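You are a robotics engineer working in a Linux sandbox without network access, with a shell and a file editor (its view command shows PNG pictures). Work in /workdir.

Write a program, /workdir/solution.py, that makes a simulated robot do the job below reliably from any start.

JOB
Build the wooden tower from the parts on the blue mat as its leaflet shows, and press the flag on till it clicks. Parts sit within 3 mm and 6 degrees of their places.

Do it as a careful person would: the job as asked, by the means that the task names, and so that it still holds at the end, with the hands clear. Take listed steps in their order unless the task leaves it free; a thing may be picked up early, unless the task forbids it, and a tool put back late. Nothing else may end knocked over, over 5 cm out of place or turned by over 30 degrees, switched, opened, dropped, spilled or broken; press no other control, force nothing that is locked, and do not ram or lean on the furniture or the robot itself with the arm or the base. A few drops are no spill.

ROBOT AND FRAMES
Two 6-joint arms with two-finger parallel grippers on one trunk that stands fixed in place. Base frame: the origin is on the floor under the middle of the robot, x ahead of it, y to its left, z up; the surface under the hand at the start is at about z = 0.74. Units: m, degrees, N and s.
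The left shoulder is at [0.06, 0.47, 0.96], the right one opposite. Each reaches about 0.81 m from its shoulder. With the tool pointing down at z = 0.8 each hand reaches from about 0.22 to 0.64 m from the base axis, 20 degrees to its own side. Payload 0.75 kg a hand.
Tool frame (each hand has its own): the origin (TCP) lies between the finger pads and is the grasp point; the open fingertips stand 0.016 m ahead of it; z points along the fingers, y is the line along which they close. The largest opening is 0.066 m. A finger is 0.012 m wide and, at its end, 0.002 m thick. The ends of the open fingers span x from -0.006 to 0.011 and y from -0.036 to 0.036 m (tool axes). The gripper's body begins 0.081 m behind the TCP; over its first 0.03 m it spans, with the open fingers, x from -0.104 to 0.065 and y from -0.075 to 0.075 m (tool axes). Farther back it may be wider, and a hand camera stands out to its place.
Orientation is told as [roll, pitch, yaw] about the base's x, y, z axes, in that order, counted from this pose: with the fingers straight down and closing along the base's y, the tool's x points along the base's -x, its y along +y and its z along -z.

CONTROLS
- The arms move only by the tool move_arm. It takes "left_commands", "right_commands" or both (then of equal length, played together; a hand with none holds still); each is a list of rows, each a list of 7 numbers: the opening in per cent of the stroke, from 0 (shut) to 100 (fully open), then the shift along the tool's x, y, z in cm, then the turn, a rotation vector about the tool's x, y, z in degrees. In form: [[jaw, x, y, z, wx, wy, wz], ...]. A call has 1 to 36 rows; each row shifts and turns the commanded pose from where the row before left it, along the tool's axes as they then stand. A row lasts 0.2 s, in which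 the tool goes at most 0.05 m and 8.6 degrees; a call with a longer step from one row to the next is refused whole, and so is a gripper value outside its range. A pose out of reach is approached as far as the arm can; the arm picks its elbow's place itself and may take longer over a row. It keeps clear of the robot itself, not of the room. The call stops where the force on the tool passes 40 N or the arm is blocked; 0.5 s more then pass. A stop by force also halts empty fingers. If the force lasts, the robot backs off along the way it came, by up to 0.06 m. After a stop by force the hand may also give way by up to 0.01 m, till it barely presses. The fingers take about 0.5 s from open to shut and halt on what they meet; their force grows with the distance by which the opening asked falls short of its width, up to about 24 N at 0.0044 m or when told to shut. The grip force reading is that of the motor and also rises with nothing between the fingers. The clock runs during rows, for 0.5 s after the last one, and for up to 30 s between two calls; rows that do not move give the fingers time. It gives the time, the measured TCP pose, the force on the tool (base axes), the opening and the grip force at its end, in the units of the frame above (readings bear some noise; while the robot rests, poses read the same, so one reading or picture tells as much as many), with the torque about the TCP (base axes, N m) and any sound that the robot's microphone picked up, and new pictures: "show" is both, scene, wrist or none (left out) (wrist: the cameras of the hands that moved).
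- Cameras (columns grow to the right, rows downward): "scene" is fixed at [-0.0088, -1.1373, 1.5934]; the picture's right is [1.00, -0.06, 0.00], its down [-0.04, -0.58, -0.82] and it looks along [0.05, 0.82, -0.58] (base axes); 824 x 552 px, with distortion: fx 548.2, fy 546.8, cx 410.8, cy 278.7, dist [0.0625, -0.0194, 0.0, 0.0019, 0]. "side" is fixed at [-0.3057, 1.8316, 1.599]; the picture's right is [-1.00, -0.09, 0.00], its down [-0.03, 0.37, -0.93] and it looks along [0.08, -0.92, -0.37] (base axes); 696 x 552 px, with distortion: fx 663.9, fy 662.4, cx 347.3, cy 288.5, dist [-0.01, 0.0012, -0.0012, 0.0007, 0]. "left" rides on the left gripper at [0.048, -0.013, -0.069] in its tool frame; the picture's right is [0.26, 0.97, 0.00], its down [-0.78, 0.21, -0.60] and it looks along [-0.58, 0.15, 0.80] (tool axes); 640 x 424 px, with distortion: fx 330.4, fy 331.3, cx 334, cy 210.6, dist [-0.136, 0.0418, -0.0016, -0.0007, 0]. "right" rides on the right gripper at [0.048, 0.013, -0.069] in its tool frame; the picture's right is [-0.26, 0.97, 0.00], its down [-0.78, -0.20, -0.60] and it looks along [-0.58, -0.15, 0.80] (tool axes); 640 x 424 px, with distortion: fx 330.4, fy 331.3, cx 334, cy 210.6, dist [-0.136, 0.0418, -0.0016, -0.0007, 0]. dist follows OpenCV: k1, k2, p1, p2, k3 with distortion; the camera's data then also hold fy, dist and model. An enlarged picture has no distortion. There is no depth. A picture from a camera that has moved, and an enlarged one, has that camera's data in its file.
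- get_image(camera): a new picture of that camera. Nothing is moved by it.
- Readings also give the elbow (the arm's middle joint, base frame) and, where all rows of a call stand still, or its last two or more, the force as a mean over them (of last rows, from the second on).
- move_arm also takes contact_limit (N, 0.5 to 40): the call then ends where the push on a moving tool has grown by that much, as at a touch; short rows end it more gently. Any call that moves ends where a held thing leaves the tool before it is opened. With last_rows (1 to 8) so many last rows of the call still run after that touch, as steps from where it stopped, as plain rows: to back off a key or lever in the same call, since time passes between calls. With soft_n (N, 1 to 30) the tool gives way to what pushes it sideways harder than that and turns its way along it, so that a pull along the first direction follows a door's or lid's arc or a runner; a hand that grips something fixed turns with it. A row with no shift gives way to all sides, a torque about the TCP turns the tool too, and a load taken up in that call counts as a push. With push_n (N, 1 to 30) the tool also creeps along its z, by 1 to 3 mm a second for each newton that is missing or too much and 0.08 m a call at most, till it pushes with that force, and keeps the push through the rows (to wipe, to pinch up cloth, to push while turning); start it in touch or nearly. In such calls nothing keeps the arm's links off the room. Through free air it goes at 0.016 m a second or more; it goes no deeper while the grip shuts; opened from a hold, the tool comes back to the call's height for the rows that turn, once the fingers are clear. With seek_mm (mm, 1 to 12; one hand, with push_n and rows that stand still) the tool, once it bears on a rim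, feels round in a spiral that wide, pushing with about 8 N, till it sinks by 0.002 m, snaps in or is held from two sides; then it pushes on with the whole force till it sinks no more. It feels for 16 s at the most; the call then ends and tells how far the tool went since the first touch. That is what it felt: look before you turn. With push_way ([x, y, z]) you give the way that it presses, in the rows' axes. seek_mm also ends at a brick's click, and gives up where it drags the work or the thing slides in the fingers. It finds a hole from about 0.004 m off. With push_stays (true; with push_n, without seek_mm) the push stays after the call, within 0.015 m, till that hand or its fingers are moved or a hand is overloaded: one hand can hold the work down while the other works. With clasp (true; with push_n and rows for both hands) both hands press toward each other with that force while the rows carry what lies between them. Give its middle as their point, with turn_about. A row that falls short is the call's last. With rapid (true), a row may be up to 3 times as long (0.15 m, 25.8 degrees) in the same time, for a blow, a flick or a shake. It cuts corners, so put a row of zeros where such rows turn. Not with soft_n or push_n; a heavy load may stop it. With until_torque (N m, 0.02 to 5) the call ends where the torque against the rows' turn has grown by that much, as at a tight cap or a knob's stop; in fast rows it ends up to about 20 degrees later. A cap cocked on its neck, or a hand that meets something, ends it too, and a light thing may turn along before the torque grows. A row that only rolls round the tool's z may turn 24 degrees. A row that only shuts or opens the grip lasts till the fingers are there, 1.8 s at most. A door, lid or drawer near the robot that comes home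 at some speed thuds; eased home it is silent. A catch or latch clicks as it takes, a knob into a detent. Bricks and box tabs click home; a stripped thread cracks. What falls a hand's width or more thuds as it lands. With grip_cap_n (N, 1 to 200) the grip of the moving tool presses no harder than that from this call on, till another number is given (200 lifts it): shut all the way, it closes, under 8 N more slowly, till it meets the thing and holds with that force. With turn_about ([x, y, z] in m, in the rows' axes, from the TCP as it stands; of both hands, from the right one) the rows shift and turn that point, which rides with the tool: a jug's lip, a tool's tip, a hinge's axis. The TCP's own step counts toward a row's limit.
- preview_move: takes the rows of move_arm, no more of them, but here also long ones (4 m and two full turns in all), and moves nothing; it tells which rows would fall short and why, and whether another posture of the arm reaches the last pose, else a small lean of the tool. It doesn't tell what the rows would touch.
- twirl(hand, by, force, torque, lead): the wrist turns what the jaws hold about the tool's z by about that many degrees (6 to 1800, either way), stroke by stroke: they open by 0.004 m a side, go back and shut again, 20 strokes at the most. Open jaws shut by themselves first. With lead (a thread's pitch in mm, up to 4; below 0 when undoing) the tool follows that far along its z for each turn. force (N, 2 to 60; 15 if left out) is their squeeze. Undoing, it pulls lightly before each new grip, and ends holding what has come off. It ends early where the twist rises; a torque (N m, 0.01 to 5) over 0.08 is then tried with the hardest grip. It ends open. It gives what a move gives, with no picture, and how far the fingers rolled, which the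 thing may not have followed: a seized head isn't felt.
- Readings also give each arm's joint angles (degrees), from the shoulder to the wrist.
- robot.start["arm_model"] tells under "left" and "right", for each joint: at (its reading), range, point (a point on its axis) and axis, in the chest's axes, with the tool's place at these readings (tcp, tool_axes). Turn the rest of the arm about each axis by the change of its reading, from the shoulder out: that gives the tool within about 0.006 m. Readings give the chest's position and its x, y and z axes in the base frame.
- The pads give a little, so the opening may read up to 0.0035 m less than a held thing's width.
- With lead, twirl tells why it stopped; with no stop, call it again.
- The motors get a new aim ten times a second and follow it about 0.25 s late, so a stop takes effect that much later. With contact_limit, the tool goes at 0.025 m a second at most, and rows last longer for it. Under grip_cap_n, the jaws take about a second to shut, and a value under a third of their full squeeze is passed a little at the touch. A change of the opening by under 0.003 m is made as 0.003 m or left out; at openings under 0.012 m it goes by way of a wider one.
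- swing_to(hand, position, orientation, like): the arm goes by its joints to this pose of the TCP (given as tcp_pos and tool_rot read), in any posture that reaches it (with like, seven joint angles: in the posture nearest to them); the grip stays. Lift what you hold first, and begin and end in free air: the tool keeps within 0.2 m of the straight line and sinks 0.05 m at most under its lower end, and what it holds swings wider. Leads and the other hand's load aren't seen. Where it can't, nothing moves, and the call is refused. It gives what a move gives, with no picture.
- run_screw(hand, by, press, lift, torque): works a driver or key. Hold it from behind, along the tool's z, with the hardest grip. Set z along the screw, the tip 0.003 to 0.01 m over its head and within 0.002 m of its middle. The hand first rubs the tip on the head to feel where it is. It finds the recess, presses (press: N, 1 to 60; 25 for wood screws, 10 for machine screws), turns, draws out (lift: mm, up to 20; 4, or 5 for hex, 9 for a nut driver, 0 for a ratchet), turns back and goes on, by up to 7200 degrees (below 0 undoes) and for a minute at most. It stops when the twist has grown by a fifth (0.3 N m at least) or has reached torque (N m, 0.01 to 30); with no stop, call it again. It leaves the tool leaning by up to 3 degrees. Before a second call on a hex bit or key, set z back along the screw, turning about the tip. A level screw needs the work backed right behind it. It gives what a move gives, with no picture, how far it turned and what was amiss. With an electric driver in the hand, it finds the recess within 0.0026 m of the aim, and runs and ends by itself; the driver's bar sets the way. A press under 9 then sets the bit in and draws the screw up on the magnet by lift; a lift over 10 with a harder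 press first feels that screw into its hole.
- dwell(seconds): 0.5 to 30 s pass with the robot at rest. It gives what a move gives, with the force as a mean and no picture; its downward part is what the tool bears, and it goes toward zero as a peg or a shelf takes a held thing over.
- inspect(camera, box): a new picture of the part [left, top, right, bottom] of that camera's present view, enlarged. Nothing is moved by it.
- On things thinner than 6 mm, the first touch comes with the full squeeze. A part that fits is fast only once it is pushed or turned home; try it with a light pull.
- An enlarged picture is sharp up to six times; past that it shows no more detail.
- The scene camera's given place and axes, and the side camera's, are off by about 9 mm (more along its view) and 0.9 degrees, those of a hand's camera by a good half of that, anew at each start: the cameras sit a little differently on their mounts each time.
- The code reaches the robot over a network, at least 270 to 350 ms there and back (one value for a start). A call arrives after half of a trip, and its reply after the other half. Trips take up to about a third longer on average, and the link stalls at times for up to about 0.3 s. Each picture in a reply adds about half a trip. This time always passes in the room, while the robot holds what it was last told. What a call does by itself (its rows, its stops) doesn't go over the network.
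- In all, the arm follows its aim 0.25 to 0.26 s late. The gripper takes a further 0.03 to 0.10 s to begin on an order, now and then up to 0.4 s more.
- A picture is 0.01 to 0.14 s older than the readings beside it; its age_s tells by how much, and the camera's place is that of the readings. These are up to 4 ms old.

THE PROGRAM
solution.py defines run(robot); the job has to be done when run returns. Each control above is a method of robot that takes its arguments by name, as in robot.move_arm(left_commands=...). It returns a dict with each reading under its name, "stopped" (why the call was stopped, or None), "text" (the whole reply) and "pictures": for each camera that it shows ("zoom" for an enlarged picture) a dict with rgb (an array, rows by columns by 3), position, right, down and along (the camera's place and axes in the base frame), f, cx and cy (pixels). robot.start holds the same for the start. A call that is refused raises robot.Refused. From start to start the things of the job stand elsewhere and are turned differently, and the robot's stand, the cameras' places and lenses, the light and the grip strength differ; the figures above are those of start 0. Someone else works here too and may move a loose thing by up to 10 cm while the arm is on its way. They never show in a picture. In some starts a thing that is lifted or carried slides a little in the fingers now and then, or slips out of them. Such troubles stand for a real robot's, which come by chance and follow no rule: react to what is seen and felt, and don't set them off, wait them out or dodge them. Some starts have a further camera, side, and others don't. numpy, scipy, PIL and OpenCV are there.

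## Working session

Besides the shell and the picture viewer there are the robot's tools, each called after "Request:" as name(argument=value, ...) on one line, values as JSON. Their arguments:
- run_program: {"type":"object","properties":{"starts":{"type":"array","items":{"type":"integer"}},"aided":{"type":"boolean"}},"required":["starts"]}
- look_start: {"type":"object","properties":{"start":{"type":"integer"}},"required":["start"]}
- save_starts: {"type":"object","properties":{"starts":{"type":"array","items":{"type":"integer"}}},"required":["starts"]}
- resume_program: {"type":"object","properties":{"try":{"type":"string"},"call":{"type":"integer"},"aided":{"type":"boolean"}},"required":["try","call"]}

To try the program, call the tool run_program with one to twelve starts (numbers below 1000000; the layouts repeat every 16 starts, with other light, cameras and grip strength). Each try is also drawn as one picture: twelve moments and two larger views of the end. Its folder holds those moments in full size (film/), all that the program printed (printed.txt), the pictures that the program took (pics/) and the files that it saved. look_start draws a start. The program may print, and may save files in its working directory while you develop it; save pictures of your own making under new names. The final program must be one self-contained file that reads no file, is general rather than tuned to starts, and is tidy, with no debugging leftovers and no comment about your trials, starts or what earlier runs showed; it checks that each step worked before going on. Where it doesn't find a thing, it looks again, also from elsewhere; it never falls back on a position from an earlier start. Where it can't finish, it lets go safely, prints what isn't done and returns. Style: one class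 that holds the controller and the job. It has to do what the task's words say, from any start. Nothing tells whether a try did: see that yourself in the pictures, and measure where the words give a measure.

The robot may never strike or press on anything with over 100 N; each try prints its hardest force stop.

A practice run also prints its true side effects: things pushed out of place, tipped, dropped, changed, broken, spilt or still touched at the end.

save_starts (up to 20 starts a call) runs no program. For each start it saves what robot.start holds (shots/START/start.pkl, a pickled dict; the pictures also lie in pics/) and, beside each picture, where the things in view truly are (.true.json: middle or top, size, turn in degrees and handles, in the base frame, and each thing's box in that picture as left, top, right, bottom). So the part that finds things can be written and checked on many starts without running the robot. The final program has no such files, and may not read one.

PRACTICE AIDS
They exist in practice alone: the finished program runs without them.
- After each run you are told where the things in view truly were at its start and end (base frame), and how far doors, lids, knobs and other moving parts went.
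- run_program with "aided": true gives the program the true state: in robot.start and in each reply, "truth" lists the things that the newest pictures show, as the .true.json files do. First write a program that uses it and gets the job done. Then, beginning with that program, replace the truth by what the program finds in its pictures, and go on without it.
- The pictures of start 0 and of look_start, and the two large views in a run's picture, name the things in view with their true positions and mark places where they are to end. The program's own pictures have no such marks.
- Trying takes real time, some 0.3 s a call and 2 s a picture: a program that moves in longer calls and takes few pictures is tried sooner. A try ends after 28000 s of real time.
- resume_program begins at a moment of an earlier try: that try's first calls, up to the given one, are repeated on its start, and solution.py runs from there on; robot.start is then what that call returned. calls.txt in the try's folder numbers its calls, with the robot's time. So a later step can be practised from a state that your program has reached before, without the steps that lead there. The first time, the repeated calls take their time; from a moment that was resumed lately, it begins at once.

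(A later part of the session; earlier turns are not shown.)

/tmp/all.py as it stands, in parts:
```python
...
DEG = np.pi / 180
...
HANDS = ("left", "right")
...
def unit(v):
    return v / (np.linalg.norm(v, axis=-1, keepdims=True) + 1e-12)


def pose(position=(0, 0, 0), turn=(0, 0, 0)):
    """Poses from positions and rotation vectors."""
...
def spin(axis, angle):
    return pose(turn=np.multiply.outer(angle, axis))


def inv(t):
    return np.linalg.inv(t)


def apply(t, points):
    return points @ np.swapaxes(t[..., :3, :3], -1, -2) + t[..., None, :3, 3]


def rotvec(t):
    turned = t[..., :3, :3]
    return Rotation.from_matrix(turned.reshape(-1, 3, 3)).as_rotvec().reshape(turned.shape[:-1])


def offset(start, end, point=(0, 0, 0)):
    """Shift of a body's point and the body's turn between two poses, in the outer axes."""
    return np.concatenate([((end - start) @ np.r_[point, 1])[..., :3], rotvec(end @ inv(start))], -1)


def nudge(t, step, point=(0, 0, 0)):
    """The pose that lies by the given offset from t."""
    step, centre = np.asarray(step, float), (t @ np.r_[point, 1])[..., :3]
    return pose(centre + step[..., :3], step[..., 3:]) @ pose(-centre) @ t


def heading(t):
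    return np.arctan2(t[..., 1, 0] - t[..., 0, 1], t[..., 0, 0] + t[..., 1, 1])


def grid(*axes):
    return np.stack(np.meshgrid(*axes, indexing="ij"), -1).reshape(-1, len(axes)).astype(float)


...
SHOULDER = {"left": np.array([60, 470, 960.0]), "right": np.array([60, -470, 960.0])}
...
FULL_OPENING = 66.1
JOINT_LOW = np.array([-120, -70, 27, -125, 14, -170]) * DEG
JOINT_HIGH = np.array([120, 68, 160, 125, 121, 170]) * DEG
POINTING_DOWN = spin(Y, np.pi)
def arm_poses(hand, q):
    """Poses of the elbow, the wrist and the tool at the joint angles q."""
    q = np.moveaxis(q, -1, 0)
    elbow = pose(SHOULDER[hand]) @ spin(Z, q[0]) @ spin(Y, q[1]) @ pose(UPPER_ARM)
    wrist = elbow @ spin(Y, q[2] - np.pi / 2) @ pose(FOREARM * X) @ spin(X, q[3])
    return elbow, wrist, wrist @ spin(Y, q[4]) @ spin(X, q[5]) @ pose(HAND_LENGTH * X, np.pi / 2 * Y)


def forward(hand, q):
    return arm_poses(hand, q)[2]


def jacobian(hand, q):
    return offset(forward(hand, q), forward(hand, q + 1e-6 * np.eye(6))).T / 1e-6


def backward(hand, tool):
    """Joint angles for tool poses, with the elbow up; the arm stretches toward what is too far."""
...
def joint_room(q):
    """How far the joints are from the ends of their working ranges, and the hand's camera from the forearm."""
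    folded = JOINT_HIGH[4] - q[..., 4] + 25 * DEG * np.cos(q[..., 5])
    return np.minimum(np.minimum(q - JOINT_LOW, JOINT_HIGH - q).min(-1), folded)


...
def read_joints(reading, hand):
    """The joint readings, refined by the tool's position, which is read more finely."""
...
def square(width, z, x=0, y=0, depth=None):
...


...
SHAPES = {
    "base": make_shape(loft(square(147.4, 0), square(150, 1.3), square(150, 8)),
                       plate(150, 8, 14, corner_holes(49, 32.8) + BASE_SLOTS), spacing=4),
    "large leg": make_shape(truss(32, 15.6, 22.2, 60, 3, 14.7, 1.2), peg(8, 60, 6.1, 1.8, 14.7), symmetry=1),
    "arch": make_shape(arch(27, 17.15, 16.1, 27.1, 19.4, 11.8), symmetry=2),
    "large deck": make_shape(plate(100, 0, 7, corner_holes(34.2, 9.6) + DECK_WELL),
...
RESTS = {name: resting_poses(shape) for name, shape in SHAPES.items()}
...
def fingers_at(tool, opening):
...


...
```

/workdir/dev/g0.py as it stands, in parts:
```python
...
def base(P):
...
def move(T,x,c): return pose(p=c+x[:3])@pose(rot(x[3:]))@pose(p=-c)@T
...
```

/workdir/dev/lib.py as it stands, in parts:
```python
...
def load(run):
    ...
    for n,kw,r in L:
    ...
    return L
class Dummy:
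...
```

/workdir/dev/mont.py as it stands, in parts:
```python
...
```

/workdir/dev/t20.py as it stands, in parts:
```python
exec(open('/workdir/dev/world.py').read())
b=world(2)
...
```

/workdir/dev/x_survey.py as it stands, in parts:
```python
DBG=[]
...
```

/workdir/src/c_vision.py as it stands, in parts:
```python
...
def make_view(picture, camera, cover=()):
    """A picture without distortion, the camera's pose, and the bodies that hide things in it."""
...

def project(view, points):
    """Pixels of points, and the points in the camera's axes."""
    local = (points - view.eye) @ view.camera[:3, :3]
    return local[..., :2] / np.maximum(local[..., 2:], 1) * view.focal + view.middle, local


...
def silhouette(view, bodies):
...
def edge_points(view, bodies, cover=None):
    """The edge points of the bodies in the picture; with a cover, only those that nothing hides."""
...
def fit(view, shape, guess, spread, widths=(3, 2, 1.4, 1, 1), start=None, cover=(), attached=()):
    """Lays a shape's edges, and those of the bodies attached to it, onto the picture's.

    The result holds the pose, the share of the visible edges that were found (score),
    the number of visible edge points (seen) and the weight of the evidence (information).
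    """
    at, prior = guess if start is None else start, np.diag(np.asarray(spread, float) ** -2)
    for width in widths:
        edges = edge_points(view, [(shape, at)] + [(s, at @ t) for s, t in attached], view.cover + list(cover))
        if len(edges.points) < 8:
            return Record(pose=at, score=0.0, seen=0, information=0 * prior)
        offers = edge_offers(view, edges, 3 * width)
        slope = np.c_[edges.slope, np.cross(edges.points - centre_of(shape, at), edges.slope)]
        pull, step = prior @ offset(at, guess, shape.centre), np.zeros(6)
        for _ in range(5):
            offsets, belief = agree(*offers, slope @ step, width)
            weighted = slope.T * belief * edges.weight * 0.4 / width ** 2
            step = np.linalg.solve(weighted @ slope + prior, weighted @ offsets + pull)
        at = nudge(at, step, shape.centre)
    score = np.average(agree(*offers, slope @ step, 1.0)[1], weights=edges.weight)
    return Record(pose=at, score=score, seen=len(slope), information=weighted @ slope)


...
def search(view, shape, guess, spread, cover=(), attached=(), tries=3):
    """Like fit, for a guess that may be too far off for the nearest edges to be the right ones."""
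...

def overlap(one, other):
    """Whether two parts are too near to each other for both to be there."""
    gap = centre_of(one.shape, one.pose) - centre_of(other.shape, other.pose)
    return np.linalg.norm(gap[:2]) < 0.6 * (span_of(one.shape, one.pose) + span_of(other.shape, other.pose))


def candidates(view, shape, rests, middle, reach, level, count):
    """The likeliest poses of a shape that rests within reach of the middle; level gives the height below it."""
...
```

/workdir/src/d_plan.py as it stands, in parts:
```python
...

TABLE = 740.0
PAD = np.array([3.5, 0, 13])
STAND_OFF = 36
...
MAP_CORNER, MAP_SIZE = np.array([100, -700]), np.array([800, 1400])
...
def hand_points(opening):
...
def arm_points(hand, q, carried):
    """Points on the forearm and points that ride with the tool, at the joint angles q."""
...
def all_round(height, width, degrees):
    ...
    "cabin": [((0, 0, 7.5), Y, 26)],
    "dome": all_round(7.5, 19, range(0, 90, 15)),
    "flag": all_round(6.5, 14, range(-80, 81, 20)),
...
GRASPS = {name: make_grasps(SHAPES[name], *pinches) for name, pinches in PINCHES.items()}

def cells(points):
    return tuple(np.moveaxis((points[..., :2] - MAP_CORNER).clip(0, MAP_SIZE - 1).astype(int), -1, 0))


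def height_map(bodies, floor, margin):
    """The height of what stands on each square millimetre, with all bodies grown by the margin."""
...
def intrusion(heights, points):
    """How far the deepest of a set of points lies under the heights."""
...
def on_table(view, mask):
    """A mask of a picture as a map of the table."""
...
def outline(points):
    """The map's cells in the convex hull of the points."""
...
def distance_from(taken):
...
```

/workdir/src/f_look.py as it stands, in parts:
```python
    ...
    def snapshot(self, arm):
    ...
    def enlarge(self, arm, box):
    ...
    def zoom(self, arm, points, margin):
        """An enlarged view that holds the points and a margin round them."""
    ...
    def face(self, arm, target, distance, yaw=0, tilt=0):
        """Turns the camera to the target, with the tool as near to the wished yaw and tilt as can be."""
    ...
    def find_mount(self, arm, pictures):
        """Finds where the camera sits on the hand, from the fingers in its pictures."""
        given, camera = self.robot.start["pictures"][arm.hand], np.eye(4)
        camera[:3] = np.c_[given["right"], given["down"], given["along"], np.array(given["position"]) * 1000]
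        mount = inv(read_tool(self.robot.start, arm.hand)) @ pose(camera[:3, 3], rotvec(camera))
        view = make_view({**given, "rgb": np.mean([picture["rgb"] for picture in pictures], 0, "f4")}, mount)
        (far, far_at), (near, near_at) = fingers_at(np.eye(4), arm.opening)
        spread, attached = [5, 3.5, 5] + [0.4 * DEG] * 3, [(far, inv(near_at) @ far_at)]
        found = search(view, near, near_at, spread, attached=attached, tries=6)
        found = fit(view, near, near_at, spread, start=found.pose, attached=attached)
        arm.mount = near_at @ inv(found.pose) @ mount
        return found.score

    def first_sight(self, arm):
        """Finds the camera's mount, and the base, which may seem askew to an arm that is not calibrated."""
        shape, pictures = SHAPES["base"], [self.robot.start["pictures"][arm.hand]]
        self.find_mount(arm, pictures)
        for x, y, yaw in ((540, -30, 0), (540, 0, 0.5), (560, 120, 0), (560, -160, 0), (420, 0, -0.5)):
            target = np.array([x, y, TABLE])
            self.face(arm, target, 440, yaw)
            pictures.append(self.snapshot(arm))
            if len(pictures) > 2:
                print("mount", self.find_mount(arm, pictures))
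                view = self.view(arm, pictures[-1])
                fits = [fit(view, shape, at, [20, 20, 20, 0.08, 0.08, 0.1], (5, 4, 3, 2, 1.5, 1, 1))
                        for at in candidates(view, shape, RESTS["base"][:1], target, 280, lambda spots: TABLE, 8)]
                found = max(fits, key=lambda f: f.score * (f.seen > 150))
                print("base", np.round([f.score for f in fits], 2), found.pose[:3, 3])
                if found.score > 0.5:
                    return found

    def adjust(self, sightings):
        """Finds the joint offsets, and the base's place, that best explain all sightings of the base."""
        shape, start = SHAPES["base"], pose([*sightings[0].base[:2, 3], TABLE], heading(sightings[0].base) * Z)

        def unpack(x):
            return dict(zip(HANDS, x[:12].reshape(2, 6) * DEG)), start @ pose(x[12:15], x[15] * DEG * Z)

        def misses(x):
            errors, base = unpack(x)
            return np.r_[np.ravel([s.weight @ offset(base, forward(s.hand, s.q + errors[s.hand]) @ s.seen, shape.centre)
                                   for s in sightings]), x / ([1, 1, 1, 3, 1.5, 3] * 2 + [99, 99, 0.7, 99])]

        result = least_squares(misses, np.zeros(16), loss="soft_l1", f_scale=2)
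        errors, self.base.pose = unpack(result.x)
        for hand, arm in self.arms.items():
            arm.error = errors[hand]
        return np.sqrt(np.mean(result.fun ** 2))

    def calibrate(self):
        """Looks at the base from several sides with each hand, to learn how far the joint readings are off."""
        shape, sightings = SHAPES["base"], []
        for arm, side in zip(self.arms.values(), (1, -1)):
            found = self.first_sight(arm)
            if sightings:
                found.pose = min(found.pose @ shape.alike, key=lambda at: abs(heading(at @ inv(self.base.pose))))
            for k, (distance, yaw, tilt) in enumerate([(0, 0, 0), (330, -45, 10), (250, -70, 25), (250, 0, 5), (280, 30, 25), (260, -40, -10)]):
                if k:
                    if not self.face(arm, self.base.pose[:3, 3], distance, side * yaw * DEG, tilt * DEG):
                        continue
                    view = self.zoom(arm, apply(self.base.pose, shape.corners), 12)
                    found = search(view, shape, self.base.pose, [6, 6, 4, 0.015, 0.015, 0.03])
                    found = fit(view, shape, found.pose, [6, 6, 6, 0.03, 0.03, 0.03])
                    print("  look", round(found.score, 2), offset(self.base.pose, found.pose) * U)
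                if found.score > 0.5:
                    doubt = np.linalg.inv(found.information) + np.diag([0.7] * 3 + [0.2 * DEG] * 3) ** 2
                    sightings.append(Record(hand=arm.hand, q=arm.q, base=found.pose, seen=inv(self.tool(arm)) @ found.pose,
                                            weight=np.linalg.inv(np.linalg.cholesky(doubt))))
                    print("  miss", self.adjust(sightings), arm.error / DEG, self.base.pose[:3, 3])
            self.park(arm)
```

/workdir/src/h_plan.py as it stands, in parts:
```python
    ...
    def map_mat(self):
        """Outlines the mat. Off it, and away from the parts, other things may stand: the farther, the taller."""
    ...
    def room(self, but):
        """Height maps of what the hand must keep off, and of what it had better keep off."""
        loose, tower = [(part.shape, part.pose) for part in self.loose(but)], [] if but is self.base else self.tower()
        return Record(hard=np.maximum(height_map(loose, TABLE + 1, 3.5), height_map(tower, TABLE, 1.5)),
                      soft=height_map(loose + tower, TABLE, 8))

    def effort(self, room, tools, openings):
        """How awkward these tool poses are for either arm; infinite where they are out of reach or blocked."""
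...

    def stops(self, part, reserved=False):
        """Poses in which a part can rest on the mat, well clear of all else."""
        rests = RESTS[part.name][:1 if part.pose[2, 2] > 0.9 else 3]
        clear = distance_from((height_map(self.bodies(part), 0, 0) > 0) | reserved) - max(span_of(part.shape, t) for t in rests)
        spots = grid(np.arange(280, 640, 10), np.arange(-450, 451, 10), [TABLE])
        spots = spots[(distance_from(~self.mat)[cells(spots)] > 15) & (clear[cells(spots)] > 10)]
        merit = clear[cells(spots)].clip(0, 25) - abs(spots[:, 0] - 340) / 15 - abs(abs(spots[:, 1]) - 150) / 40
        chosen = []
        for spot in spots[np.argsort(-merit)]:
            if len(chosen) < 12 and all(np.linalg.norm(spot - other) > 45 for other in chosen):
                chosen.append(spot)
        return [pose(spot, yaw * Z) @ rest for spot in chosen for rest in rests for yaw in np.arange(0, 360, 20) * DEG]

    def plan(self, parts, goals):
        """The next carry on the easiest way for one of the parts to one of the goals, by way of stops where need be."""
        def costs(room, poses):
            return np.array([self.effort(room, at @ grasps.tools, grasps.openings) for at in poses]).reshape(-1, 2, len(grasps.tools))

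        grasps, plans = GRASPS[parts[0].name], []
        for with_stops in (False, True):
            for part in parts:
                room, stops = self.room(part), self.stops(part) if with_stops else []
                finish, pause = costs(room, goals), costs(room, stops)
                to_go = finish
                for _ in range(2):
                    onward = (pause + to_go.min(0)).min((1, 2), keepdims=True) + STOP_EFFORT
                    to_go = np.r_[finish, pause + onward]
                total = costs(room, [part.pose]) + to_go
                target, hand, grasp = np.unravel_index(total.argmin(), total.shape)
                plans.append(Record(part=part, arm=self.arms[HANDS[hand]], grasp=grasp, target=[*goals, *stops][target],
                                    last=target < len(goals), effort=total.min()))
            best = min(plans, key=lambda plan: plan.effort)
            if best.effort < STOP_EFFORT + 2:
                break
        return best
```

```bash
cd /workdir; cat > src/e_ctrl.py <<'E'
# ---------------------------------------------------------------- the controller and the job

FRICTION = np.array([0.33, 0.26, 0.25, 0.08, 0.07, 0.28]) * DEG
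COMPLIANCE = np.array([0, 1, 1.1, 6, 1.8, 0]) * DEG / 100
STIFFNESS = np.array([200, 350, 430, 50, 120, 25]) * 1000.0
PARKED = np.array([0, -12, 100, 0, 92, 0]) * DEG
QUARTER_TURNS = spin(Z, np.arange(4) * np.pi / 2)

# The leaflet's steps: the part, its seats on the base, the parts that carry it, and how deep it engages.
LEAFLET = [Record(name=name, seats=QUARTER_TURNS[:count] @ pose(seat), below=below, depth=depth) for name, count, seat, below, depth in (
    ("large leg", 4, (-49, -49, 8), "base", 6),
    ("arch", 4, (0, -60, 8), "base", 6),
    ("large deck", 1, (0, 0, 68), "large leg", 6.1),
    ("small leg", 4, (-27, -27, 75), "large deck", 4.9),
    ("small deck", 1, (0, 0, 120.9), "small leg", 6.1),
    ("wide shaft", 1, (0, 0, 127.9), "small deck", 4.9),
    ("middle shaft", 1, (0, 0, 169.8), "wide shaft", 8),
    ("narrow shaft", 1, (0, 0, 208.3), "middle shaft", 8.1),
    ("cabin", 1, (0, 0, 242.8), "narrow shaft", 8.1),
    ("dome", 1, (0, 0, 254.7), "cabin", 7.1),
    ("flag", 1, (0, 0, 271.7), "dome", 6))]


def sag(hand, q):
    """By how much the joints must be aimed beyond q to bear the arm's weight there."""
    frames = arm_poses(hand, q[..., None, :] + 1e-6 * np.eye(7, 6))
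    energy = sum(share * frame[..., 2, 3] for share, frame in zip((0.17, 0.105, 0.065), frames))
    return COMPLIANCE * (energy[..., :6] - energy[..., 6:]) / 1e-6


def new_part(name):
    """A part has a pose while its place on the table is known, and a seat once it is in the tower."""
    return Record(name=name, shape=SHAPES[name], grasps=GRASPS[name], pose=None, seat=None,
                  penalty=np.zeros((2, len(GRASPS[name].tools))))


class TowerBuilder:
    """Every check that fails raises a RuntimeError; the job then goes on from what the cameras show."""

    def __init__(self, robot):
        self.robot = robot
        self.arms = {hand: Record(hand=hand, error=np.zeros(6), bias=np.zeros(6), friction=FRICTION.copy(), aim=None,
                                  jaw=FULL_OPENING, held=None, parked=True) for hand in HANDS}
        self.base, self.site, self.lost_at = new_part("base"), None, None
        self.parts = [new_part(step.name) for step in LEAFLET for _ in step.seats]
        self.blue, self.clutter = np.zeros(MAP_SIZE, bool), np.full(MAP_SIZE, TABLE, "f4")
        self.note(robot.start)

    # ------------------------------------------------------------ what stands where

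    def built(self):
        return [part for part in self.parts if part.seat is not None]

    def loose(self, but=None):
        return [part for part in self.parts if part.pose is not None and part is not but]

    def missing(self):
        return [part for part in self.parts if part.pose is None and part.seat is None
                and all(arm.held is not part for arm in self.arms.values())]

    def tower(self, but=None):
        if self.base.pose is None:
            return []
        return [(self.base.shape, self.base.pose)] * (but is not self.base) + [
            (part.shape, self.base.pose @ part.seat) for part in self.built()]

    def bodies(self, but=None):
        return self.tower(but) + [(part.shape, part.pose) for part in self.loose(but)]

    # ------------------------------------------------------------ moving

    def note(self, reading):
        for hand, arm in self.arms.items():
            arm.q, arm.opening = read_joints(reading, hand), reading[hand + "_width"] * 1000
        self.reading = reading
        return reading

    def tool(self, arm):
        """Where the tool truly is."""
        return forward(arm.hand, arm.q + arm.error)

    def joints(self, arm, tool):
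        """The readings at which the tool truly has this pose."""
        return backward(arm.hand, tool) - arm.error

    def anchor(self, arm):
        """Makes the commanded pose, from which all rows count, a known one."""
        arm.aim = arm.q + sag(arm.hand, arm.q) + arm.bias
        aim = forward(arm.hand, arm.aim)
        turn = Rotation.from_rotvec(rotvec(aim @ POINTING_DOWN)).as_euler("xyz", degrees=True)
        self.note(self.robot.swing_to(hand=arm.hand, position=(aim[:3, 3] / 1000).tolist(), orientation=turn.tolist()))

    def send(self, arm, aims, **options):
        """Leads the commanded pose through these joint angles, a row for each or as many as it takes."""
        path = [arm.aim]
        for aim in aims:
            step = offset(*forward(arm.hand, np.array([path[-1], aim])))
            count = max(np.linalg.norm(step[:3]) / 45, np.linalg.norm(step[3:]) / (8 * DEG), 1)
            path += list(np.linspace(path[-1], aim, int(np.ceil(count)) + 1)[1:])
        poses = forward(arm.hand, np.array(path))
        steps = inv(poses[:-1]) @ poses[1:]
        rows = np.c_[np.full(len(steps), 100 * arm.jaw / FULL_OPENING).clip(0, 100), steps[:, :3, 3] / 10, rotvec(steps) / DEG]
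        for some in np.array_split(rows, -(-len(rows) // 36)):
            if self.note(self.robot.move_arm(**{arm.hand + "_commands": some.tolist()}, **options))["stopped"]:
                arm.aim = arm.q
                raise RuntimeError(self.reading["stopped"])
        arm.aim = path[-1]
        if arm.held and arm.opening < 3:
            raise RuntimeError(f"the {arm.held.name} has slipped out")

    def follow(self, arm, path, free=True):
        """Moves through these readings, aiming beyond them by the sag and the friction of each joint.

        In free air, what the arm falls short by improves the aim of the next move.
        """
        path = np.r_[[arm.q], path]
        way = np.sign(np.diff(path, axis=0)) * (np.ptp(path, axis=0) > 0.03 * DEG)
        weight = sag(arm.hand, path)
        aims = path + weight + arm.bias + (arm.friction + 0.38 * abs(weight)) * np.r_[0.8 * way[:1], way]
        self.send(arm, np.r_[aims, aims[-1:]])
        if free:
            short = (path[-1] - arm.q).clip(-0.4 * DEG, 0.4 * DEG) * (abs(path[-1] - path[0]) > 0.3 * DEG)
            arm.bias += 0.15 * short
            arm.friction += 0.1 * short * way[-1]

    def carried(self, arm):
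        """Points on the hand and on what it holds, in the tool's axes."""
        points = hand_points(max(arm.jaw, arm.opening))
        return np.r_[points, apply(arm.in_hand, arm.held.shape.corners)] if arm.held else points

    def travel(self, arm, tool, alone=True):
        """Takes the tool to a pose: straight up, over all that stands in the way, and straight down."""
        for other in self.arms.values():
            if alone and other is not arm and not other.parked:
                self.park(other)
        heights = np.maximum(height_map(self.bodies(), TABLE, 18), self.clutter)
        ends, routes = np.array([self.tool(arm), tool]), []
        for top in ends[:, 2, 3].min() + np.arange(0, 420, 20):
            up, down = (self.joints(arm, pose(np.outer(np.linspace(0, rise, 1 + int(np.ceil(rise / 25))), Z)) @ end)
                        .clip(JOINT_LOW, JOINT_HIGH) for end, rise in zip(ends, (top - ends[:, 2, 3]).clip(0)))
            length = np.linalg.norm(offset(*forward(arm.hand, np.array([up[-1], down[-1]])))[:3])
            share = np.linspace(0, 1, 3 + int(max(length / 30, abs(down[-1] - up[-1]).max() / (6 * DEG))))
            across = up[-1] + np.outer(share - 0.1 * np.sin(2 * np.pi * share), down[-1] - up[-1])
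            points = arm_points(arm.hand, np.r_[across, (across[1:] + across[:-1]) / 2] + arm.error, self.carried(arm))
            routes.append((intrusion(heights, points).max(), np.r_[up[1:], across[len(up) == 1:], down[::-1][len(down) == 1:]]))
            if routes[-1][0] < 0:
                break
        arm.parked = False
        self.follow(arm, min(routes, key=lambda route: route[0])[1])

    def stroke(self, arm, tool, pace=10.0, free=True):
        """Moves the tool along a straight line, by pace in each row."""
        start = self.tool(arm)
        step = offset(start, tool)
        count = int(np.ceil(max(np.linalg.norm(step[:3]) / pace, np.linalg.norm(step[3:]) / (5 * DEG), 1)))
        self.follow(arm, self.joints(arm, nudge(start, np.outer(np.arange(1, count + 1) / count, step))), free)

    def settle(self, arm, tool, point, tolerance):
        """Strokes to a pose till the given point of the tool is there within the tolerances along x, y and z."""
        for _ in range(5):
            self.stroke(arm, tool, 6)
            if (abs(offset(self.tool(arm), tool, point)) < np.r_[tolerance, [1.2 * DEG] * 3]).all():
                break

    def grip(self, arm, opening):
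        arm.jaw = min(opening, FULL_OPENING)
        self.send(arm, [arm.aim] * 2)

    def park(self, arm):
        self.travel(arm, forward(arm.hand, PARKED), alone=False)
        arm.parked = True

E
python3 - <<'E'
p='/workdir/src/f_look.py'; s=open(p).read()
import re
s=re.sub(r'\n *print\("mount", (self.find_mount\(arm, pictures\))\)',r'\n                \1',s)
s=re.sub(r'\n *print\("base".*','',s)
s=re.sub(r'\n *print\("  look".*','',s)
s=s.replace('print("  miss", self.adjust(sightings), arm.error / DEG, self.base.pose[:3, 3])','self.adjust(sightings)')
s=s.replace("        return np.sqrt(np.mean(result.fun ** 2))\n","").replace("        return found.score\n","        arm.lens = make_view(given, arm.mount)\n")
s=s.replace('''                if found.score > 0.5:
                    return found

''','''                if found.score > 0.5:
                    return found
        raise RuntimeError("the base is nowhere to be seen")

''')
s=s.replace("            self.park(arm)\n\n\n","\n").replace("            self.park(arm)\n\n","\n")
open(p,'w').write(s.rstrip('\n')+'\n\n')
p='/workdir/src/c_vision.py'; s=open(p).read()
s=s.replace('''def project(view''','''def moved(view, by):
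    """The same picture, with the camera and the cover moved by a pose."""
    camera = by @ view.camera
    return Record(**{**vars(view), "camera": camera, "eye": camera[:3, 3], "cover": [(s, by @ t) for s, t in view.cover]})


def project(view''',1)
s=s.replace('''    the number of visible edge points (seen) and the weight of the evidence (information).''','''    the share of its edges that are visible (seen) and the weight of the evidence (information).''')
s=s.replace("return Record(pose=at, score=score, seen=len(slope), information=weighted @ slope)","return Record(pose=at, score=score, seen=len(slope) / len(edge_points(view, bodies).points), information=weighted @ slope)")
s=s.replace('''        edges = edge_points(view, [(shape, at)] + [(s, at @ t) for s, t in attached], view.cover + list(cover))''','''        bodies = [(shape, at)] + [(s, at @ t) for s, t in attached]
        edges = edge_points(view, bodies, view.cover + list(cover))''')
open(p,'w').write(s)
p='/workdir/src/f_look.py'; s=open(p).read()
s=s.replace("f.score * (f.seen > 150)","f.score * (f.seen > 0.3)")
open(p,'w').write(s)
p='/workdir/src/d_plan.py'; s=open(p).read()
s=s.replace('all_round(7.5, 19, range(0, 90, 15))','all_round(7.5, 19, range(0, 90, 30))')
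open(p,'w').write(s)
E
cat > src/g_find.py <<'E'
    # ------------------------------------------------------------ finding the parts

    def identify(self, arm, target, reach, fallen, least):
        """Looks round the target for the missing parts, and keeps those that bear a closer look."""
        view = self.enlarge(arm, [174, 0, 494, 212])
        view.cover += self.bodies()
        self.blue |= on_table(view, view.rgb[..., 2] > 1.22 * view.rgb[..., 0])
        levels = cv2.dilate(height_map([body for body in self.tower() if body[0].radius > 70], TABLE, 0), np.ones((21, 21)))
        names, guesses = {part.name for part in self.missing()}, []
        spread = np.array([2, 2, 2] + [0.05 if fallen else 0.01] * 2 + [0.05])
        for name in sorted(names):
            shape, rests = SHAPES[name], RESTS[name][slice(None) if fallen else slice(1, 3) if name == "flag" else slice(1)]
            for at in candidates(view, shape, rests, target, reach, lambda spots: levels[cells(spots)], 6 + 12 // len(names)):
                found = fit(view, shape, at, 1.5 * spread, (2.5, 2, 1.4, 1))
                if found.score > 0.48 and found.seen > 0.4 and found.pose[0, 3] > NEAR_EDGE and wooden(view, shape, found.pose):
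                    guesses.append(Record(name=name, shape=shape, pose=found.pose, score=found.score))
        guesses.sort(key=lambda guess: -guess.score - guess.shape.radius / 300)
        while guesses := [guess for guess in guesses if any(part.name == guess.name for part in self.missing())
                          and not any(overlap(guess, part) for part in self.loose())]:
            view = self.zoom(arm, apply(guesses[0].pose, guesses[0].shape.corners), 15)
            near = np.array([np.linalg.norm(offset(guesses[0].pose, guess.pose)[:3]) < 20 for guess in guesses])
            fits = [(guess.name, search(view, guess.shape, guess.pose, spread, self.bodies())) for guess in itertools.compress(guesses, near)]
            name, found = max(fits, key=lambda entry: entry[1].score * (entry[1].seen > 0.4))
            if found.score > least and found.seen > 0.4:
                next(part for part in self.missing() if part.name == name).pose = found.pose
            guesses = list(itertools.compress(guesses, ~near))

    def survey(self, stations, distance, yaw, fallen, least):
        """Each hand looks over its side of the table from these stations, as long as parts are missing."""
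        for arm, side in zip(self.arms.values(), (1, -1)):
            for x, y in stations:
                target = np.array([x, side * y, TABLE])
                if self.missing() or self.site is None and yaw < 0:
                    arm.jaw = FULL_OPENING
                    if self.face(arm, target, distance, side * yaw, 0.1):
                        self.identify(arm, target, 0.65 * distance, fallen, least)

    def nearest_arm(self, point):
        return min(self.arms.values(), key=lambda arm: np.linalg.norm(point - SHOULDER[arm.hand]))

    def review(self, arm, target):
        """Takes for missing whatever part near the target is no longer where it was."""
        for part in self.loose():
            if np.linalg.norm((part.pose[:3, 3] - target)[:2]) < 90:
                view = self.zoom(arm, apply(part.pose, part.shape.corners), 15)
                found = search(view, part.shape, part.pose, [3, 3, 2, 0.01, 0.01, 0.05], self.bodies(part))
                if found.seen > 0.5:
                    part.pose = found.pose if found.score > 0.6 else None

    def find_missing(self):
        """Looks near the place where a part was lost, and then over the whole table, ever more closely."""
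        if self.lost_at is not None:
            target, self.lost_at = np.r_[self.lost_at[:2], TABLE], None
            arm = self.nearest_arm(target)
            arm.jaw = FULL_OPENING
            for yaw, tilt in ((0, 0.1), (-1, 0.3), (1, 0.3)):
                if self.missing() and self.face(arm, target, 380, yaw, tilt):
                    self.review(arm, target)
                    self.identify(arm, target, 150, True, 0.66)
        fine = [(x, y) for x, ys in ((310, (70, 240, 410)), (470, (430, 250, 70)), (650, (80, 250, 420))) for y in ys]
        self.survey([(370, 135), (370, 355), (590, 355), (590, 135)], 450, -0.25, False, 0.7)
        self.survey(fine, 380, 0.3, False, 0.65)
        self.survey(fine, 380, -0.7, True, 0.6)
        if self.missing():
            raise LookupError(f"a {self.missing()[0].name} is nowhere to be seen")

    def check(self, arm, part, spread):
        """Takes a close look at a loose part or the base, to see exactly where it is."""
        view = self.zoom(arm, apply(part.pose, part.shape.corners), 14)
        found = search(view, part.shape, part.pose, spread, self.bodies(part))
        if found.score < 0.55:
            self.lose(part, part.pose)
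            raise RuntimeError(f"the {part.name} is not where it was")
        part.pose = self.keep_yaw(part, part.pose, found.pose)

    def lose(self, part, at):
        if part is self.base:
            self.site = None
            self.base.doubtful = True
        else:
            part.pose, self.lost_at = None, at[:3, 3]

    def find_base(self):
        """Finds the base, with all that stands on it, after it has been moved."""
        before, shape = self.base.pose, self.base.shape
        arm, attached = self.nearest_arm(before[:3, 3]), [(part.shape, part.seat) for part in self.built()]
        for yaw in (0, -0.8, 0.8):
            if self.face(arm, before[:3, 3], 450, yaw, 0.15):
                view = self.view(arm, self.snapshot(arm))
                found = max((fit(view, shape, at, [5, 5, 2, 0.01, 0.01, 0.1], (3, 2, 1.5, 1, 1), attached=attached)
                             for at in candidates(view, shape, RESTS["base"][:1], before[:3, 3], 150, lambda spots: TABLE, 8)),
                            key=lambda f: f.score * (f.seen > 0.2))
                if found.score > 0.5:
                    self.base.pose = level(min(found.pose @ QUARTER_TURNS, key=lambda at: abs(heading(at @ inv(before)))))
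                    self.base.doubtful = False
                    return
        raise LookupError("the base is nowhere to be seen")

    @staticmethod
    def keep_yaw(part, before, after):
        """The dome's yaw does not show from above, so a new sighting leaves it as it was."""
        return after @ spin(Z, heading(inv(after) @ before)) if part.name == "dome" else after

    def check_held(self, arm, view):
        """Measures how the held part sits between the fingers."""
        view, shape = moved(view, inv(self.tool(arm))), arm.held.shape
        for spread in ([1.5, 0.7, 1.5, 0.02, 0.05, 0.02], [5, 1, 5, 0.03, 0.2, 0.03]):
            found = search(view, shape, arm.in_hand, spread)
            if found.score > 0.62:
                break
        if found.score < 0.5:
            raise RuntimeError(f"the {arm.held.name} is not as it was in the fingers")
        found = fit(view, shape, found.pose, [2, 1, 2, 0.04, 0.1, 0.04], (1.4, 1, 1))
        arm.in_hand = self.keep_yaw(arm.held, arm.in_hand, found.pose)

E
python3 - <<'E'
p='/workdir/src/c_vision.py'; s=open(p).read()
s=s.replace('''def overlap(one''','''def wooden(view, shape, at):
    """Whether a fair share of a body has the colour of wood, or of brass."""
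    red, green, blue = view.rgb[silhouette(view, [(shape, at)]) > 0].T
    return np.mean((red > 1.08 * green) & (green > 1.08 * blue)) > 0.25


def overlap(one''')
open(p,'w').write(s)
p='/workdir/src/d_plan.py'; s=open(p).read()
s=s.replace("TABLE = 740.0\n","TABLE, NEAR_EDGE = 740.0, 235\n")
s=s.replace('''def cells(points):''','''def level(t):
    """The upright pose on the table that is nearest to t."""
    return pose([*t[:2, 3], TABLE], heading(t) * Z)


def cells(points):''')
open(p,'w').write(s)
p='/workdir/src/f_look.py'; s=open(p).read()
s=s.replace('pose([*sightings[0].base[:2, 3], TABLE], heading(sightings[0].base) * Z)','level(sightings[0].base)')
open(p,'w').write(s)
p='/workdir/src/h_plan.py'; s=open(p).read()
s=s.replace('''[] if but is self.base else self.tower()''','self.tower(but)')
s=s.replace("grasps, plans = GRASPS[parts[0].name], []","grasps, plans = parts[0].grasps, []")
s=s.replace("total = costs(room, [part.pose]) + to_go","total = costs(room, [part.pose]) + part.penalty + to_go")
s=s.replace('''        return best
''','''        if np.isinf(best.effort):
            raise LookupError(f"there is no way to carry the {best.part.name}")
        return best
''')
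s=s.replace('''target=[*goals, *stops][target],
                                    last=target < len(goals), effort=total.min()))''','''effort=total.min(),
                                    goal=[*goals, *stops][target], last=target < len(goals)))''')
s=s.replace('''    def plan(self''','''    def corridor(self, site):
        """What the base sweeps on its way to a site, and the loose parts that stand in it."""
        way = nudge(self.base.pose, np.outer(np.linspace(0, 1, 5), offset(self.base.pose, site)))
        swept = distance_from(outline(apply(way, square(150, 0)).reshape(-1, 3))) < 12
        return swept, [part for part in self.loose() if swept[cells(apply(part.pose, part.shape.points))].any()]

    def choose_site(self):
        """A place for the tower where both hands reach all seats, with few parts in the way."""
        yaw = np.round(heading(self.base.pose) / (np.pi / 2)) * np.pi / 2
        sites = pose(grid((370, 385, 400, 415), (-20, 0, 20, 40, 60), [TABLE]), yaw * Z)
        return min(sites, key=lambda site: len(self.corridor(site)[1]) + (site[0, 3] - 370) / 25 + abs(site[1, 3] - 20) / 40)

    def plan(self''')
open(p,'w').write(s)
p='/workdir/src/e_ctrl.py'; s=open(p).read()
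s=s.replace("pose=None, seat=None,\n","pose=None, seat=None, doubtful=False,\n")
open(p,'w').write(s)
E
cat > src/i_job.py <<'E'
    # ------------------------------------------------------------ handling a part

    def pick(self, arm, part, index):
        """Closes the fingers on a part with one of its grasps."""
        grasp, planned = part.grasps.tools[index], part.pose
        part.penalty[HANDS.index(arm.hand), index] += 1
        arm.jaw = part.grasps.openings[index]
        self.travel(arm, part.pose @ grasp @ pose(-STAND_OFF * Z))
        for _ in range(3):
            before = part.pose
            self.check(arm, part, [3, 3, 2, 0.012, 0.012, 0.05])
            if (abs(offset(planned, part.pose)) > [12, 12, 12, 0.2, 0.2, 0.2]).any():
                raise RuntimeError(f"the {part.name} has moved")
            if (abs(offset(before, part.pose, apply(grasp, PAD[None])[0])) < [3, 3, 3, 0.06, 0.06, 0.06]).all():
                break
            self.stroke(arm, part.pose @ grasp @ pose(-STAND_OFF * Z))
        self.stroke(arm, part.pose @ grasp @ pose(-12 * Z))
        self.settle(arm, part.pose @ grasp, PAD, [1.3, 1.3, 1.3])
        arm.in_hand = inv(self.tool(arm)) @ part.pose
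        self.grip(arm, 0)
        if abs(arm.opening + 0.5 - part.grasps.widths[index]) > 4:
            self.grip(arm, part.grasps.openings[index])
            raise RuntimeError(f"the fingers have missed the {part.name}")
        arm.held, part.pose = part, part.pose if part is self.base else None
        part.penalty[HANDS.index(arm.hand), index] -= 1

    def release(self, arm):
        """Lets go, draws the fingers back, and looks at how the part has come to rest."""
        part, arm.held = arm.held, None
        part.pose = self.tool(arm) @ arm.in_hand
        self.grip(arm, arm.opening + 11)
        self.stroke(arm, self.tool(arm) @ pose(-STAND_OFF * Z), free=False)
        self.check(arm, part, [2, 2, 2, 0.03, 0.03, 0.03])

    def set_down(self, arm, goal):
        """Puts the held part on the table."""
        self.travel(arm, pose(25 * Z) @ goal @ inv(arm.in_hand))
        self.check_held(arm, self.zoom(arm, apply(self.tool(arm) @ arm.in_hand, arm.held.shape.corners), 12))
        self.stroke(arm, pose(10 * Z) @ goal @ inv(arm.in_hand))
        self.stroke(arm, pose(-2 * Z) @ goal @ inv(arm.in_hand), 4, free=False)
        self.release(arm)

    def slide_base(self):
        """Pinches the base's rim and slides it to the site."""
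        grasps, room = self.base.grasps, self.room(self.base)
        costs = sum(self.effort(room, at @ grasps.tools, grasps.openings) for at in (self.base.pose, self.site)) + self.base.penalty
        costs = costs + np.linalg.norm(np.cross(apply(self.base.pose @ grasps.tools, PAD[None])[:, 0] - self.base.pose[:3, 3],
                                                unit((self.site - self.base.pose)[:3, 3])), axis=1) / 60
        hand, index = np.unravel_index(costs.argmin(), costs.shape)
        if np.isinf(costs.min()):
            self.site = self.base.pose
            return
        arm = self.arms[HANDS[hand]]
        self.pick(arm, self.base, index)
        goal = pose((self.tool(arm) @ arm.in_hand - self.site)[2, 3] * Z + Z) @ self.site
        self.stroke(arm, goal @ inv(arm.in_hand), 6, free=False)
        self.release(arm)

    def find_hole(self, arm):
        """Shows the dome's underside to the other hand's camera, to learn how its square hole is turned."""
        other = next(other for other in self.arms.values() if other is not arm)
        side, shape = np.sign(SHOULDER[other.hand][1]), arm.held.shape
        spot = np.array([self.base.pose[0, 3] + 110, 0, TABLE + 370])
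        swing, roll, twist = grid(np.arange(-30, 31, 15) * DEG, np.arange(60, 101, 10) * DEG, np.arange(0, 360, 15) * DEG).T
        tools = pose(spot) @ spin(Z, swing) @ spin(X, side * roll) @ spin(Z, twist) @ inv(arm.in_hand)
        merit = joint_room(self.joints(arm, tools)).clip(None, 15 * DEG) + 0.3 * roll.clip(None, 90 * DEG) - 0.1 * abs(swing)
        self.travel(arm, tools[merit.argmax()])
        dome = self.tool(arm) @ arm.in_hand
        swing, pitch, twist = grid(np.arange(-45, 46, 15) * DEG, np.arange(40, 101, 10) * DEG, np.arange(0, 360, 15) * DEG).T
        tools = (pose(dome[:3, 3]) @ spin(Z, swing) @ spin(X, -side * pitch) @ spin(Z, twist) @ POINTING_DOWN
                 @ pose(-apply(other.mount, 200 * unit(np.array([[0, -0.3, 1]])))[0]))
        merit = joint_room(self.joints(other, tools)).clip(None, 15 * DEG) + unit(dome[:3, 3] - (tools @ other.mount)[:, :3, 3]) @ dome[:3, 2]
        other.jaw = FULL_OPENING
        self.travel(other, tools[merit.argmax()], alone=False)
        view = self.zoom(other, apply(dome, shape.corners), 22)
        fingers = fingers_at(self.tool(arm), arm.opening)
        found = search(view, shape, dome, [6, 6, 6, 0.02, 0.02, 0.02], attached=[(s, inv(dome) @ t) for s, t in fingers])
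        cover = [(s, found.pose @ inv(dome) @ t) for s, t in fingers]
        fits = [fit(view, shape, found.pose @ spin(Z, yaw), [1, 1, 1, 0.1, 0.1, 0.1], (4, 3, 2, 1.4, 1, 1), cover=cover)
                for yaw in np.arange(-45, 45, 15) * DEG]
        hole = max(fits, key=lambda f: f.score)
        self.park(other)
        if hole.score < 0.5:
            raise RuntimeError("the dome's hole does not show")
        arm.in_hand = arm.in_hand @ spin(Z, heading(inv(dome) @ hole.pose))

    def vantage(self, arm, hover, support):
        """A pose near the hover from which the camera sees past the held part onto its support."""
        shifts = np.r_[[0 * Z], [spin(Z, turn)[:3, 0] * reach for reach in (25, 50, 90) for turn in np.arange(0, 360, 45) * DEG]]
        tools, heights, merits = pose(shifts) @ hover, height_map(self.bodies(), TABLE, 7), []
        for tool, shift in zip(tools, shifts):
            way = pose(np.outer((0.35, 0.7, 1), shift)) @ hover
            clear = joint_room(self.joints(arm, tool)) > 2 * DEG and intrusion(heights, apply(way, self.carried(arm))).max() < 0
            cover = fingers_at(tool, arm.opening) + [(arm.held.shape, tool @ arm.in_hand)]
            seen = len(edge_points(moved(arm.lens, tool), support, cover).points) if clear or not shift.any() else 0
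            merits.append(np.log(seen + 0.1) - np.linalg.norm(shift) / 80)
        return tools[np.argmax(merits)]

    def sight(self, arm, step, seat):
        """Looks at the held part and its support in one picture. Returns the pose that the part is to have."""
        seats = [(part.shape, part.seat) for part in self.built()]
        below = [(part.shape, part.seat) for part in self.built() if part.name == step.below] or [(self.base.shape, np.eye(4))]
        support = [(shape, self.base.pose @ at) for shape, at in below]
        self.travel(arm, self.vantage(arm, self.base.pose @ pose((step.depth + 20) * Z) @ seat @ inv(arm.in_hand), support))
        held = (arm.held.shape, self.tool(arm) @ arm.in_hand)
        view = self.zoom(arm, np.concatenate([apply(at, shape.corners) for shape, at in support + [held]]), 10)
        self.check_held(arm, view)
        cover = [(arm.held.shape, self.tool(arm) @ arm.in_hand)] + [(part.shape, part.pose) for part in self.loose()]
        tower = search(view, self.base.shape, self.base.pose, [3, 3, 2, 0.004, 0.004, 0.015], cover, seats)
        (shape, first), guess = below[0], tower.pose @ below[0][1]
        cover += [(s, tower.pose @ at) for s, at in [(self.base.shape, np.eye(4))] + seats if s is not shape]
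        found = fit(view, shape, guess, [1.5, 1.5, 1.5, 0.006, 0.006, 0.02], cover=cover,
                    attached=[(s, inv(first) @ at) for s, at in below[1:]])
        if min(tower.score, found.score) < 0.5:
            self.lose(self.base, None)
            raise RuntimeError("the tower is not where it was")
        self.base.pose = level(tower.pose)
        goal = self.base.pose @ seat
        goal[:3, 3] = (found.pose @ inv(first) @ seat)[:3, 3]
        return goal

    def press(self, arm, goal):
        """Presses the held flag straight down, harder and harder, till it clicks."""
        for force in (6, 10, 14, 18, 22, 25, 28, 31, 31):
            slope = jacobian(arm.hand, arm.q)
            miss = offset(self.tool(arm), goal @ inv(arm.in_hand)) * [1, 1, 0, 1, 1, 1]
            torque = slope.T @ np.r_[-force * Z, np.cross((goal - self.tool(arm))[:3, 3], -force * Z)]
            self.send(arm, [arm.q + sag(arm.hand, arm.q) + arm.bias + np.linalg.solve(slope, miss) + torque / STIFFNESS] * 3)
            if "click" in self.reading["text"]:
                return True
        return False

    def insert(self, arm, goal, depth):
        """Lowers the held part into its seat, circling where it meets the rim. Tells whether it went in."""
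        def tool(x=0, y=0, z=0):
            return goal @ pose([x, y, z]) @ inv(arm.in_hand)

        def height():
            return (inv(goal) @ self.tool(arm) @ arm.in_hand)[2, 3]

        self.stroke(arm, tool(z=depth + 20), 15)
        self.stroke(arm, tool(z=depth + 10))
        self.settle(arm, tool(z=depth + 3), arm.in_hand[:3, 3], [0.7, 0.7, 2])
        self.stroke(arm, tool(z=depth - 3.5), 3.3, free=False)
        for radius in (1.2, 1.8):
            if height() > depth - 2:
                turns = np.arange(12) * np.pi / 4
                circles = [tool(radius * np.cos(turn), radius * np.sin(turn), depth - 2.5) for turn in turns]
                self.follow(arm, self.joints(arm, np.array(circles + [tool(z=depth - 4)])), free=False)
        if height() < depth - 2:
            self.stroke(arm, tool(z=-1.5), 3, free=False)
        return height() < 2

    def seat(self, arm, step, seats):
        """Puts the held part into the handiest of the seats, and sees that it sits there."""
        part = arm.held
        costs = self.effort(self.room(part), self.base.pose @ seats @ inv(arm.in_hand), np.full(len(seats), arm.opening + 10))
        seat = seats[costs[HANDS.index(arm.hand)].argmin()]
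        for _ in range(4):
            goal = self.sight(arm, step, seat)
            home = self.insert(arm, goal, step.depth)
            if part.name == "flag":
                home = self.press(arm, goal)
            if home:
                self.check_held(arm, self.zoom(arm, apply(goal, part.shape.corners), 10))
            if home and sits(self.tool(arm) @ arm.in_hand, goal):
                self.release(arm)
                if not sits(part.pose, goal):
                    raise RuntimeError(f"the {part.name} has not stayed in its seat")
                part.pose, part.seat = None, seat
                return
            self.stroke(arm, pose((step.depth + 12) * Z) @ self.tool(arm), 5, free=False)
        raise RuntimeError(f"the {part.name} does not go in")

    # ------------------------------------------------------------ the job

    def put_aside(self, arm):
        """Frees the hand after a setback."""
        part = arm.held
        self.send_held = None
        if arm.opening < 3:
            arm.held = None
            self.lose(part, self.tool(arm))
        elif part is self.base:
            self.release(arm)
        else:
            stops = np.array(self.stops(part, self.tool(arm) @ arm.in_hand))
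            costs = self.effort(self.room(part), stops @ inv(arm.in_hand), np.full(len(stops), arm.opening + 10))
            self.set_down(arm, stops[costs[HANDS.index(arm.hand)].argmin()])

    def bring_base_near(self):
        """Takes one part out of the base's way or, with none left there, slides the base."""
        swept, in_the_way = self.corridor(self.site)
        if in_the_way:
            plan = self.plan(in_the_way[:1], self.stops(in_the_way[0], in_the_way[0].pose, swept))
            self.pick(plan.arm, plan.part, plan.grasp)
            self.set_down(plan.arm, plan.goal)
        else:
            self.slide_base()

    def build_on(self):
        """Carries a part of the leaflet's first unfinished step to its seat, or to a stop on the way."""
        step = next(step for step in LEAFLET if any(part.name == step.name for part in self.loose()))
        taken = [part.seat[:3, 3] for part in self.built()]
        turns = SHAPES[step.name].alike if len(step.seats) > 1 else QUARTER_TURNS
        seats = np.concatenate([seat @ turns for seat in step.seats if not any(np.allclose(seat[:3, 3], at) for at in taken)])
        plan = self.plan([part for part in self.loose() if part.name == step.name], self.base.pose @ seats)
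        self.pick(plan.arm, plan.part, plan.grasp)
        if not plan.last:
            return self.set_down(plan.arm, plan.goal)
        if step.name == "dome":
            self.find_hole(plan.arm)
        self.seat(plan.arm, step, seats)

    def advance(self):
        """Does the one thing that is due next."""
        for arm in self.arms.values():
            if arm.held:
                return self.put_aside(arm)
        if self.base.doubtful:
            return self.find_base()
        if self.missing():
            return self.find_missing()
        if self.site is None:
            self.site = self.choose_site()
        if len(self.built()) < 8 and (abs(offset(self.base.pose, self.site)) > [15, 15, 15, 0.15, 0.15, 0.15]).any():
            return self.bring_base_near()
        self.build_on()

    def back_off(self):
        """Gets the working hand out of any touch."""
        for arm in self.arms.values():
            if not arm.parked and arm.held is not self.base:
                if arm.held and arm.opening < 3:
                    self.lose(arm.held, self.tool(arm))
                    arm.held = None
                self.stroke(arm, pose(15 * Z) @ self.tool(arm) if arm.held else self.tool(arm) @ pose(-20 * Z), free=False)

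    def prepare(self):
        for arm in self.arms.values():
            self.anchor(arm)
            arm.parked = False
        self.calibrate()
        self.find_missing()
        self.map_mat()

    def build(self):
        setbacks = 0
        while len(self.built()) < len(self.parts):
            try:
                self.advance()
            except RuntimeError as setback:
                print("Setback:", setback)
                setbacks += 1
                if setbacks > 12:
                    raise
                self.back_off()

E
python3 - <<'E'
p='/workdir/src/h_plan.py'; s=open(p).read()
s=s.replace("def stops(self, part, reserved=False):","def stops(self, part, at, reserved=False):").replace("1 if part.pose[2, 2] > 0.9","1 if at[2, 2] > 0.9").replace("self.stops(part) if","self.stops(part, part.pose) if")
open(p,'w').write(s)
p='/workdir/src/d_plan.py'; s=open(p).read()
s=s.replace('''def cells(points):''','''def sits(at, goal):
    return (abs(offset(goal, at)) < [2.2, 2.2, 2, 4 * DEG, 4 * DEG, 5 * DEG]).all()


def cells(points):''')
open(p,'w').write(s)
p='/workdir/src/i_job.py'; s=open(p).read()
s=s.replace("        self.send_held = None\n","")
open(p,'w').write(s)
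E
cat > dev/world.py <<'E'
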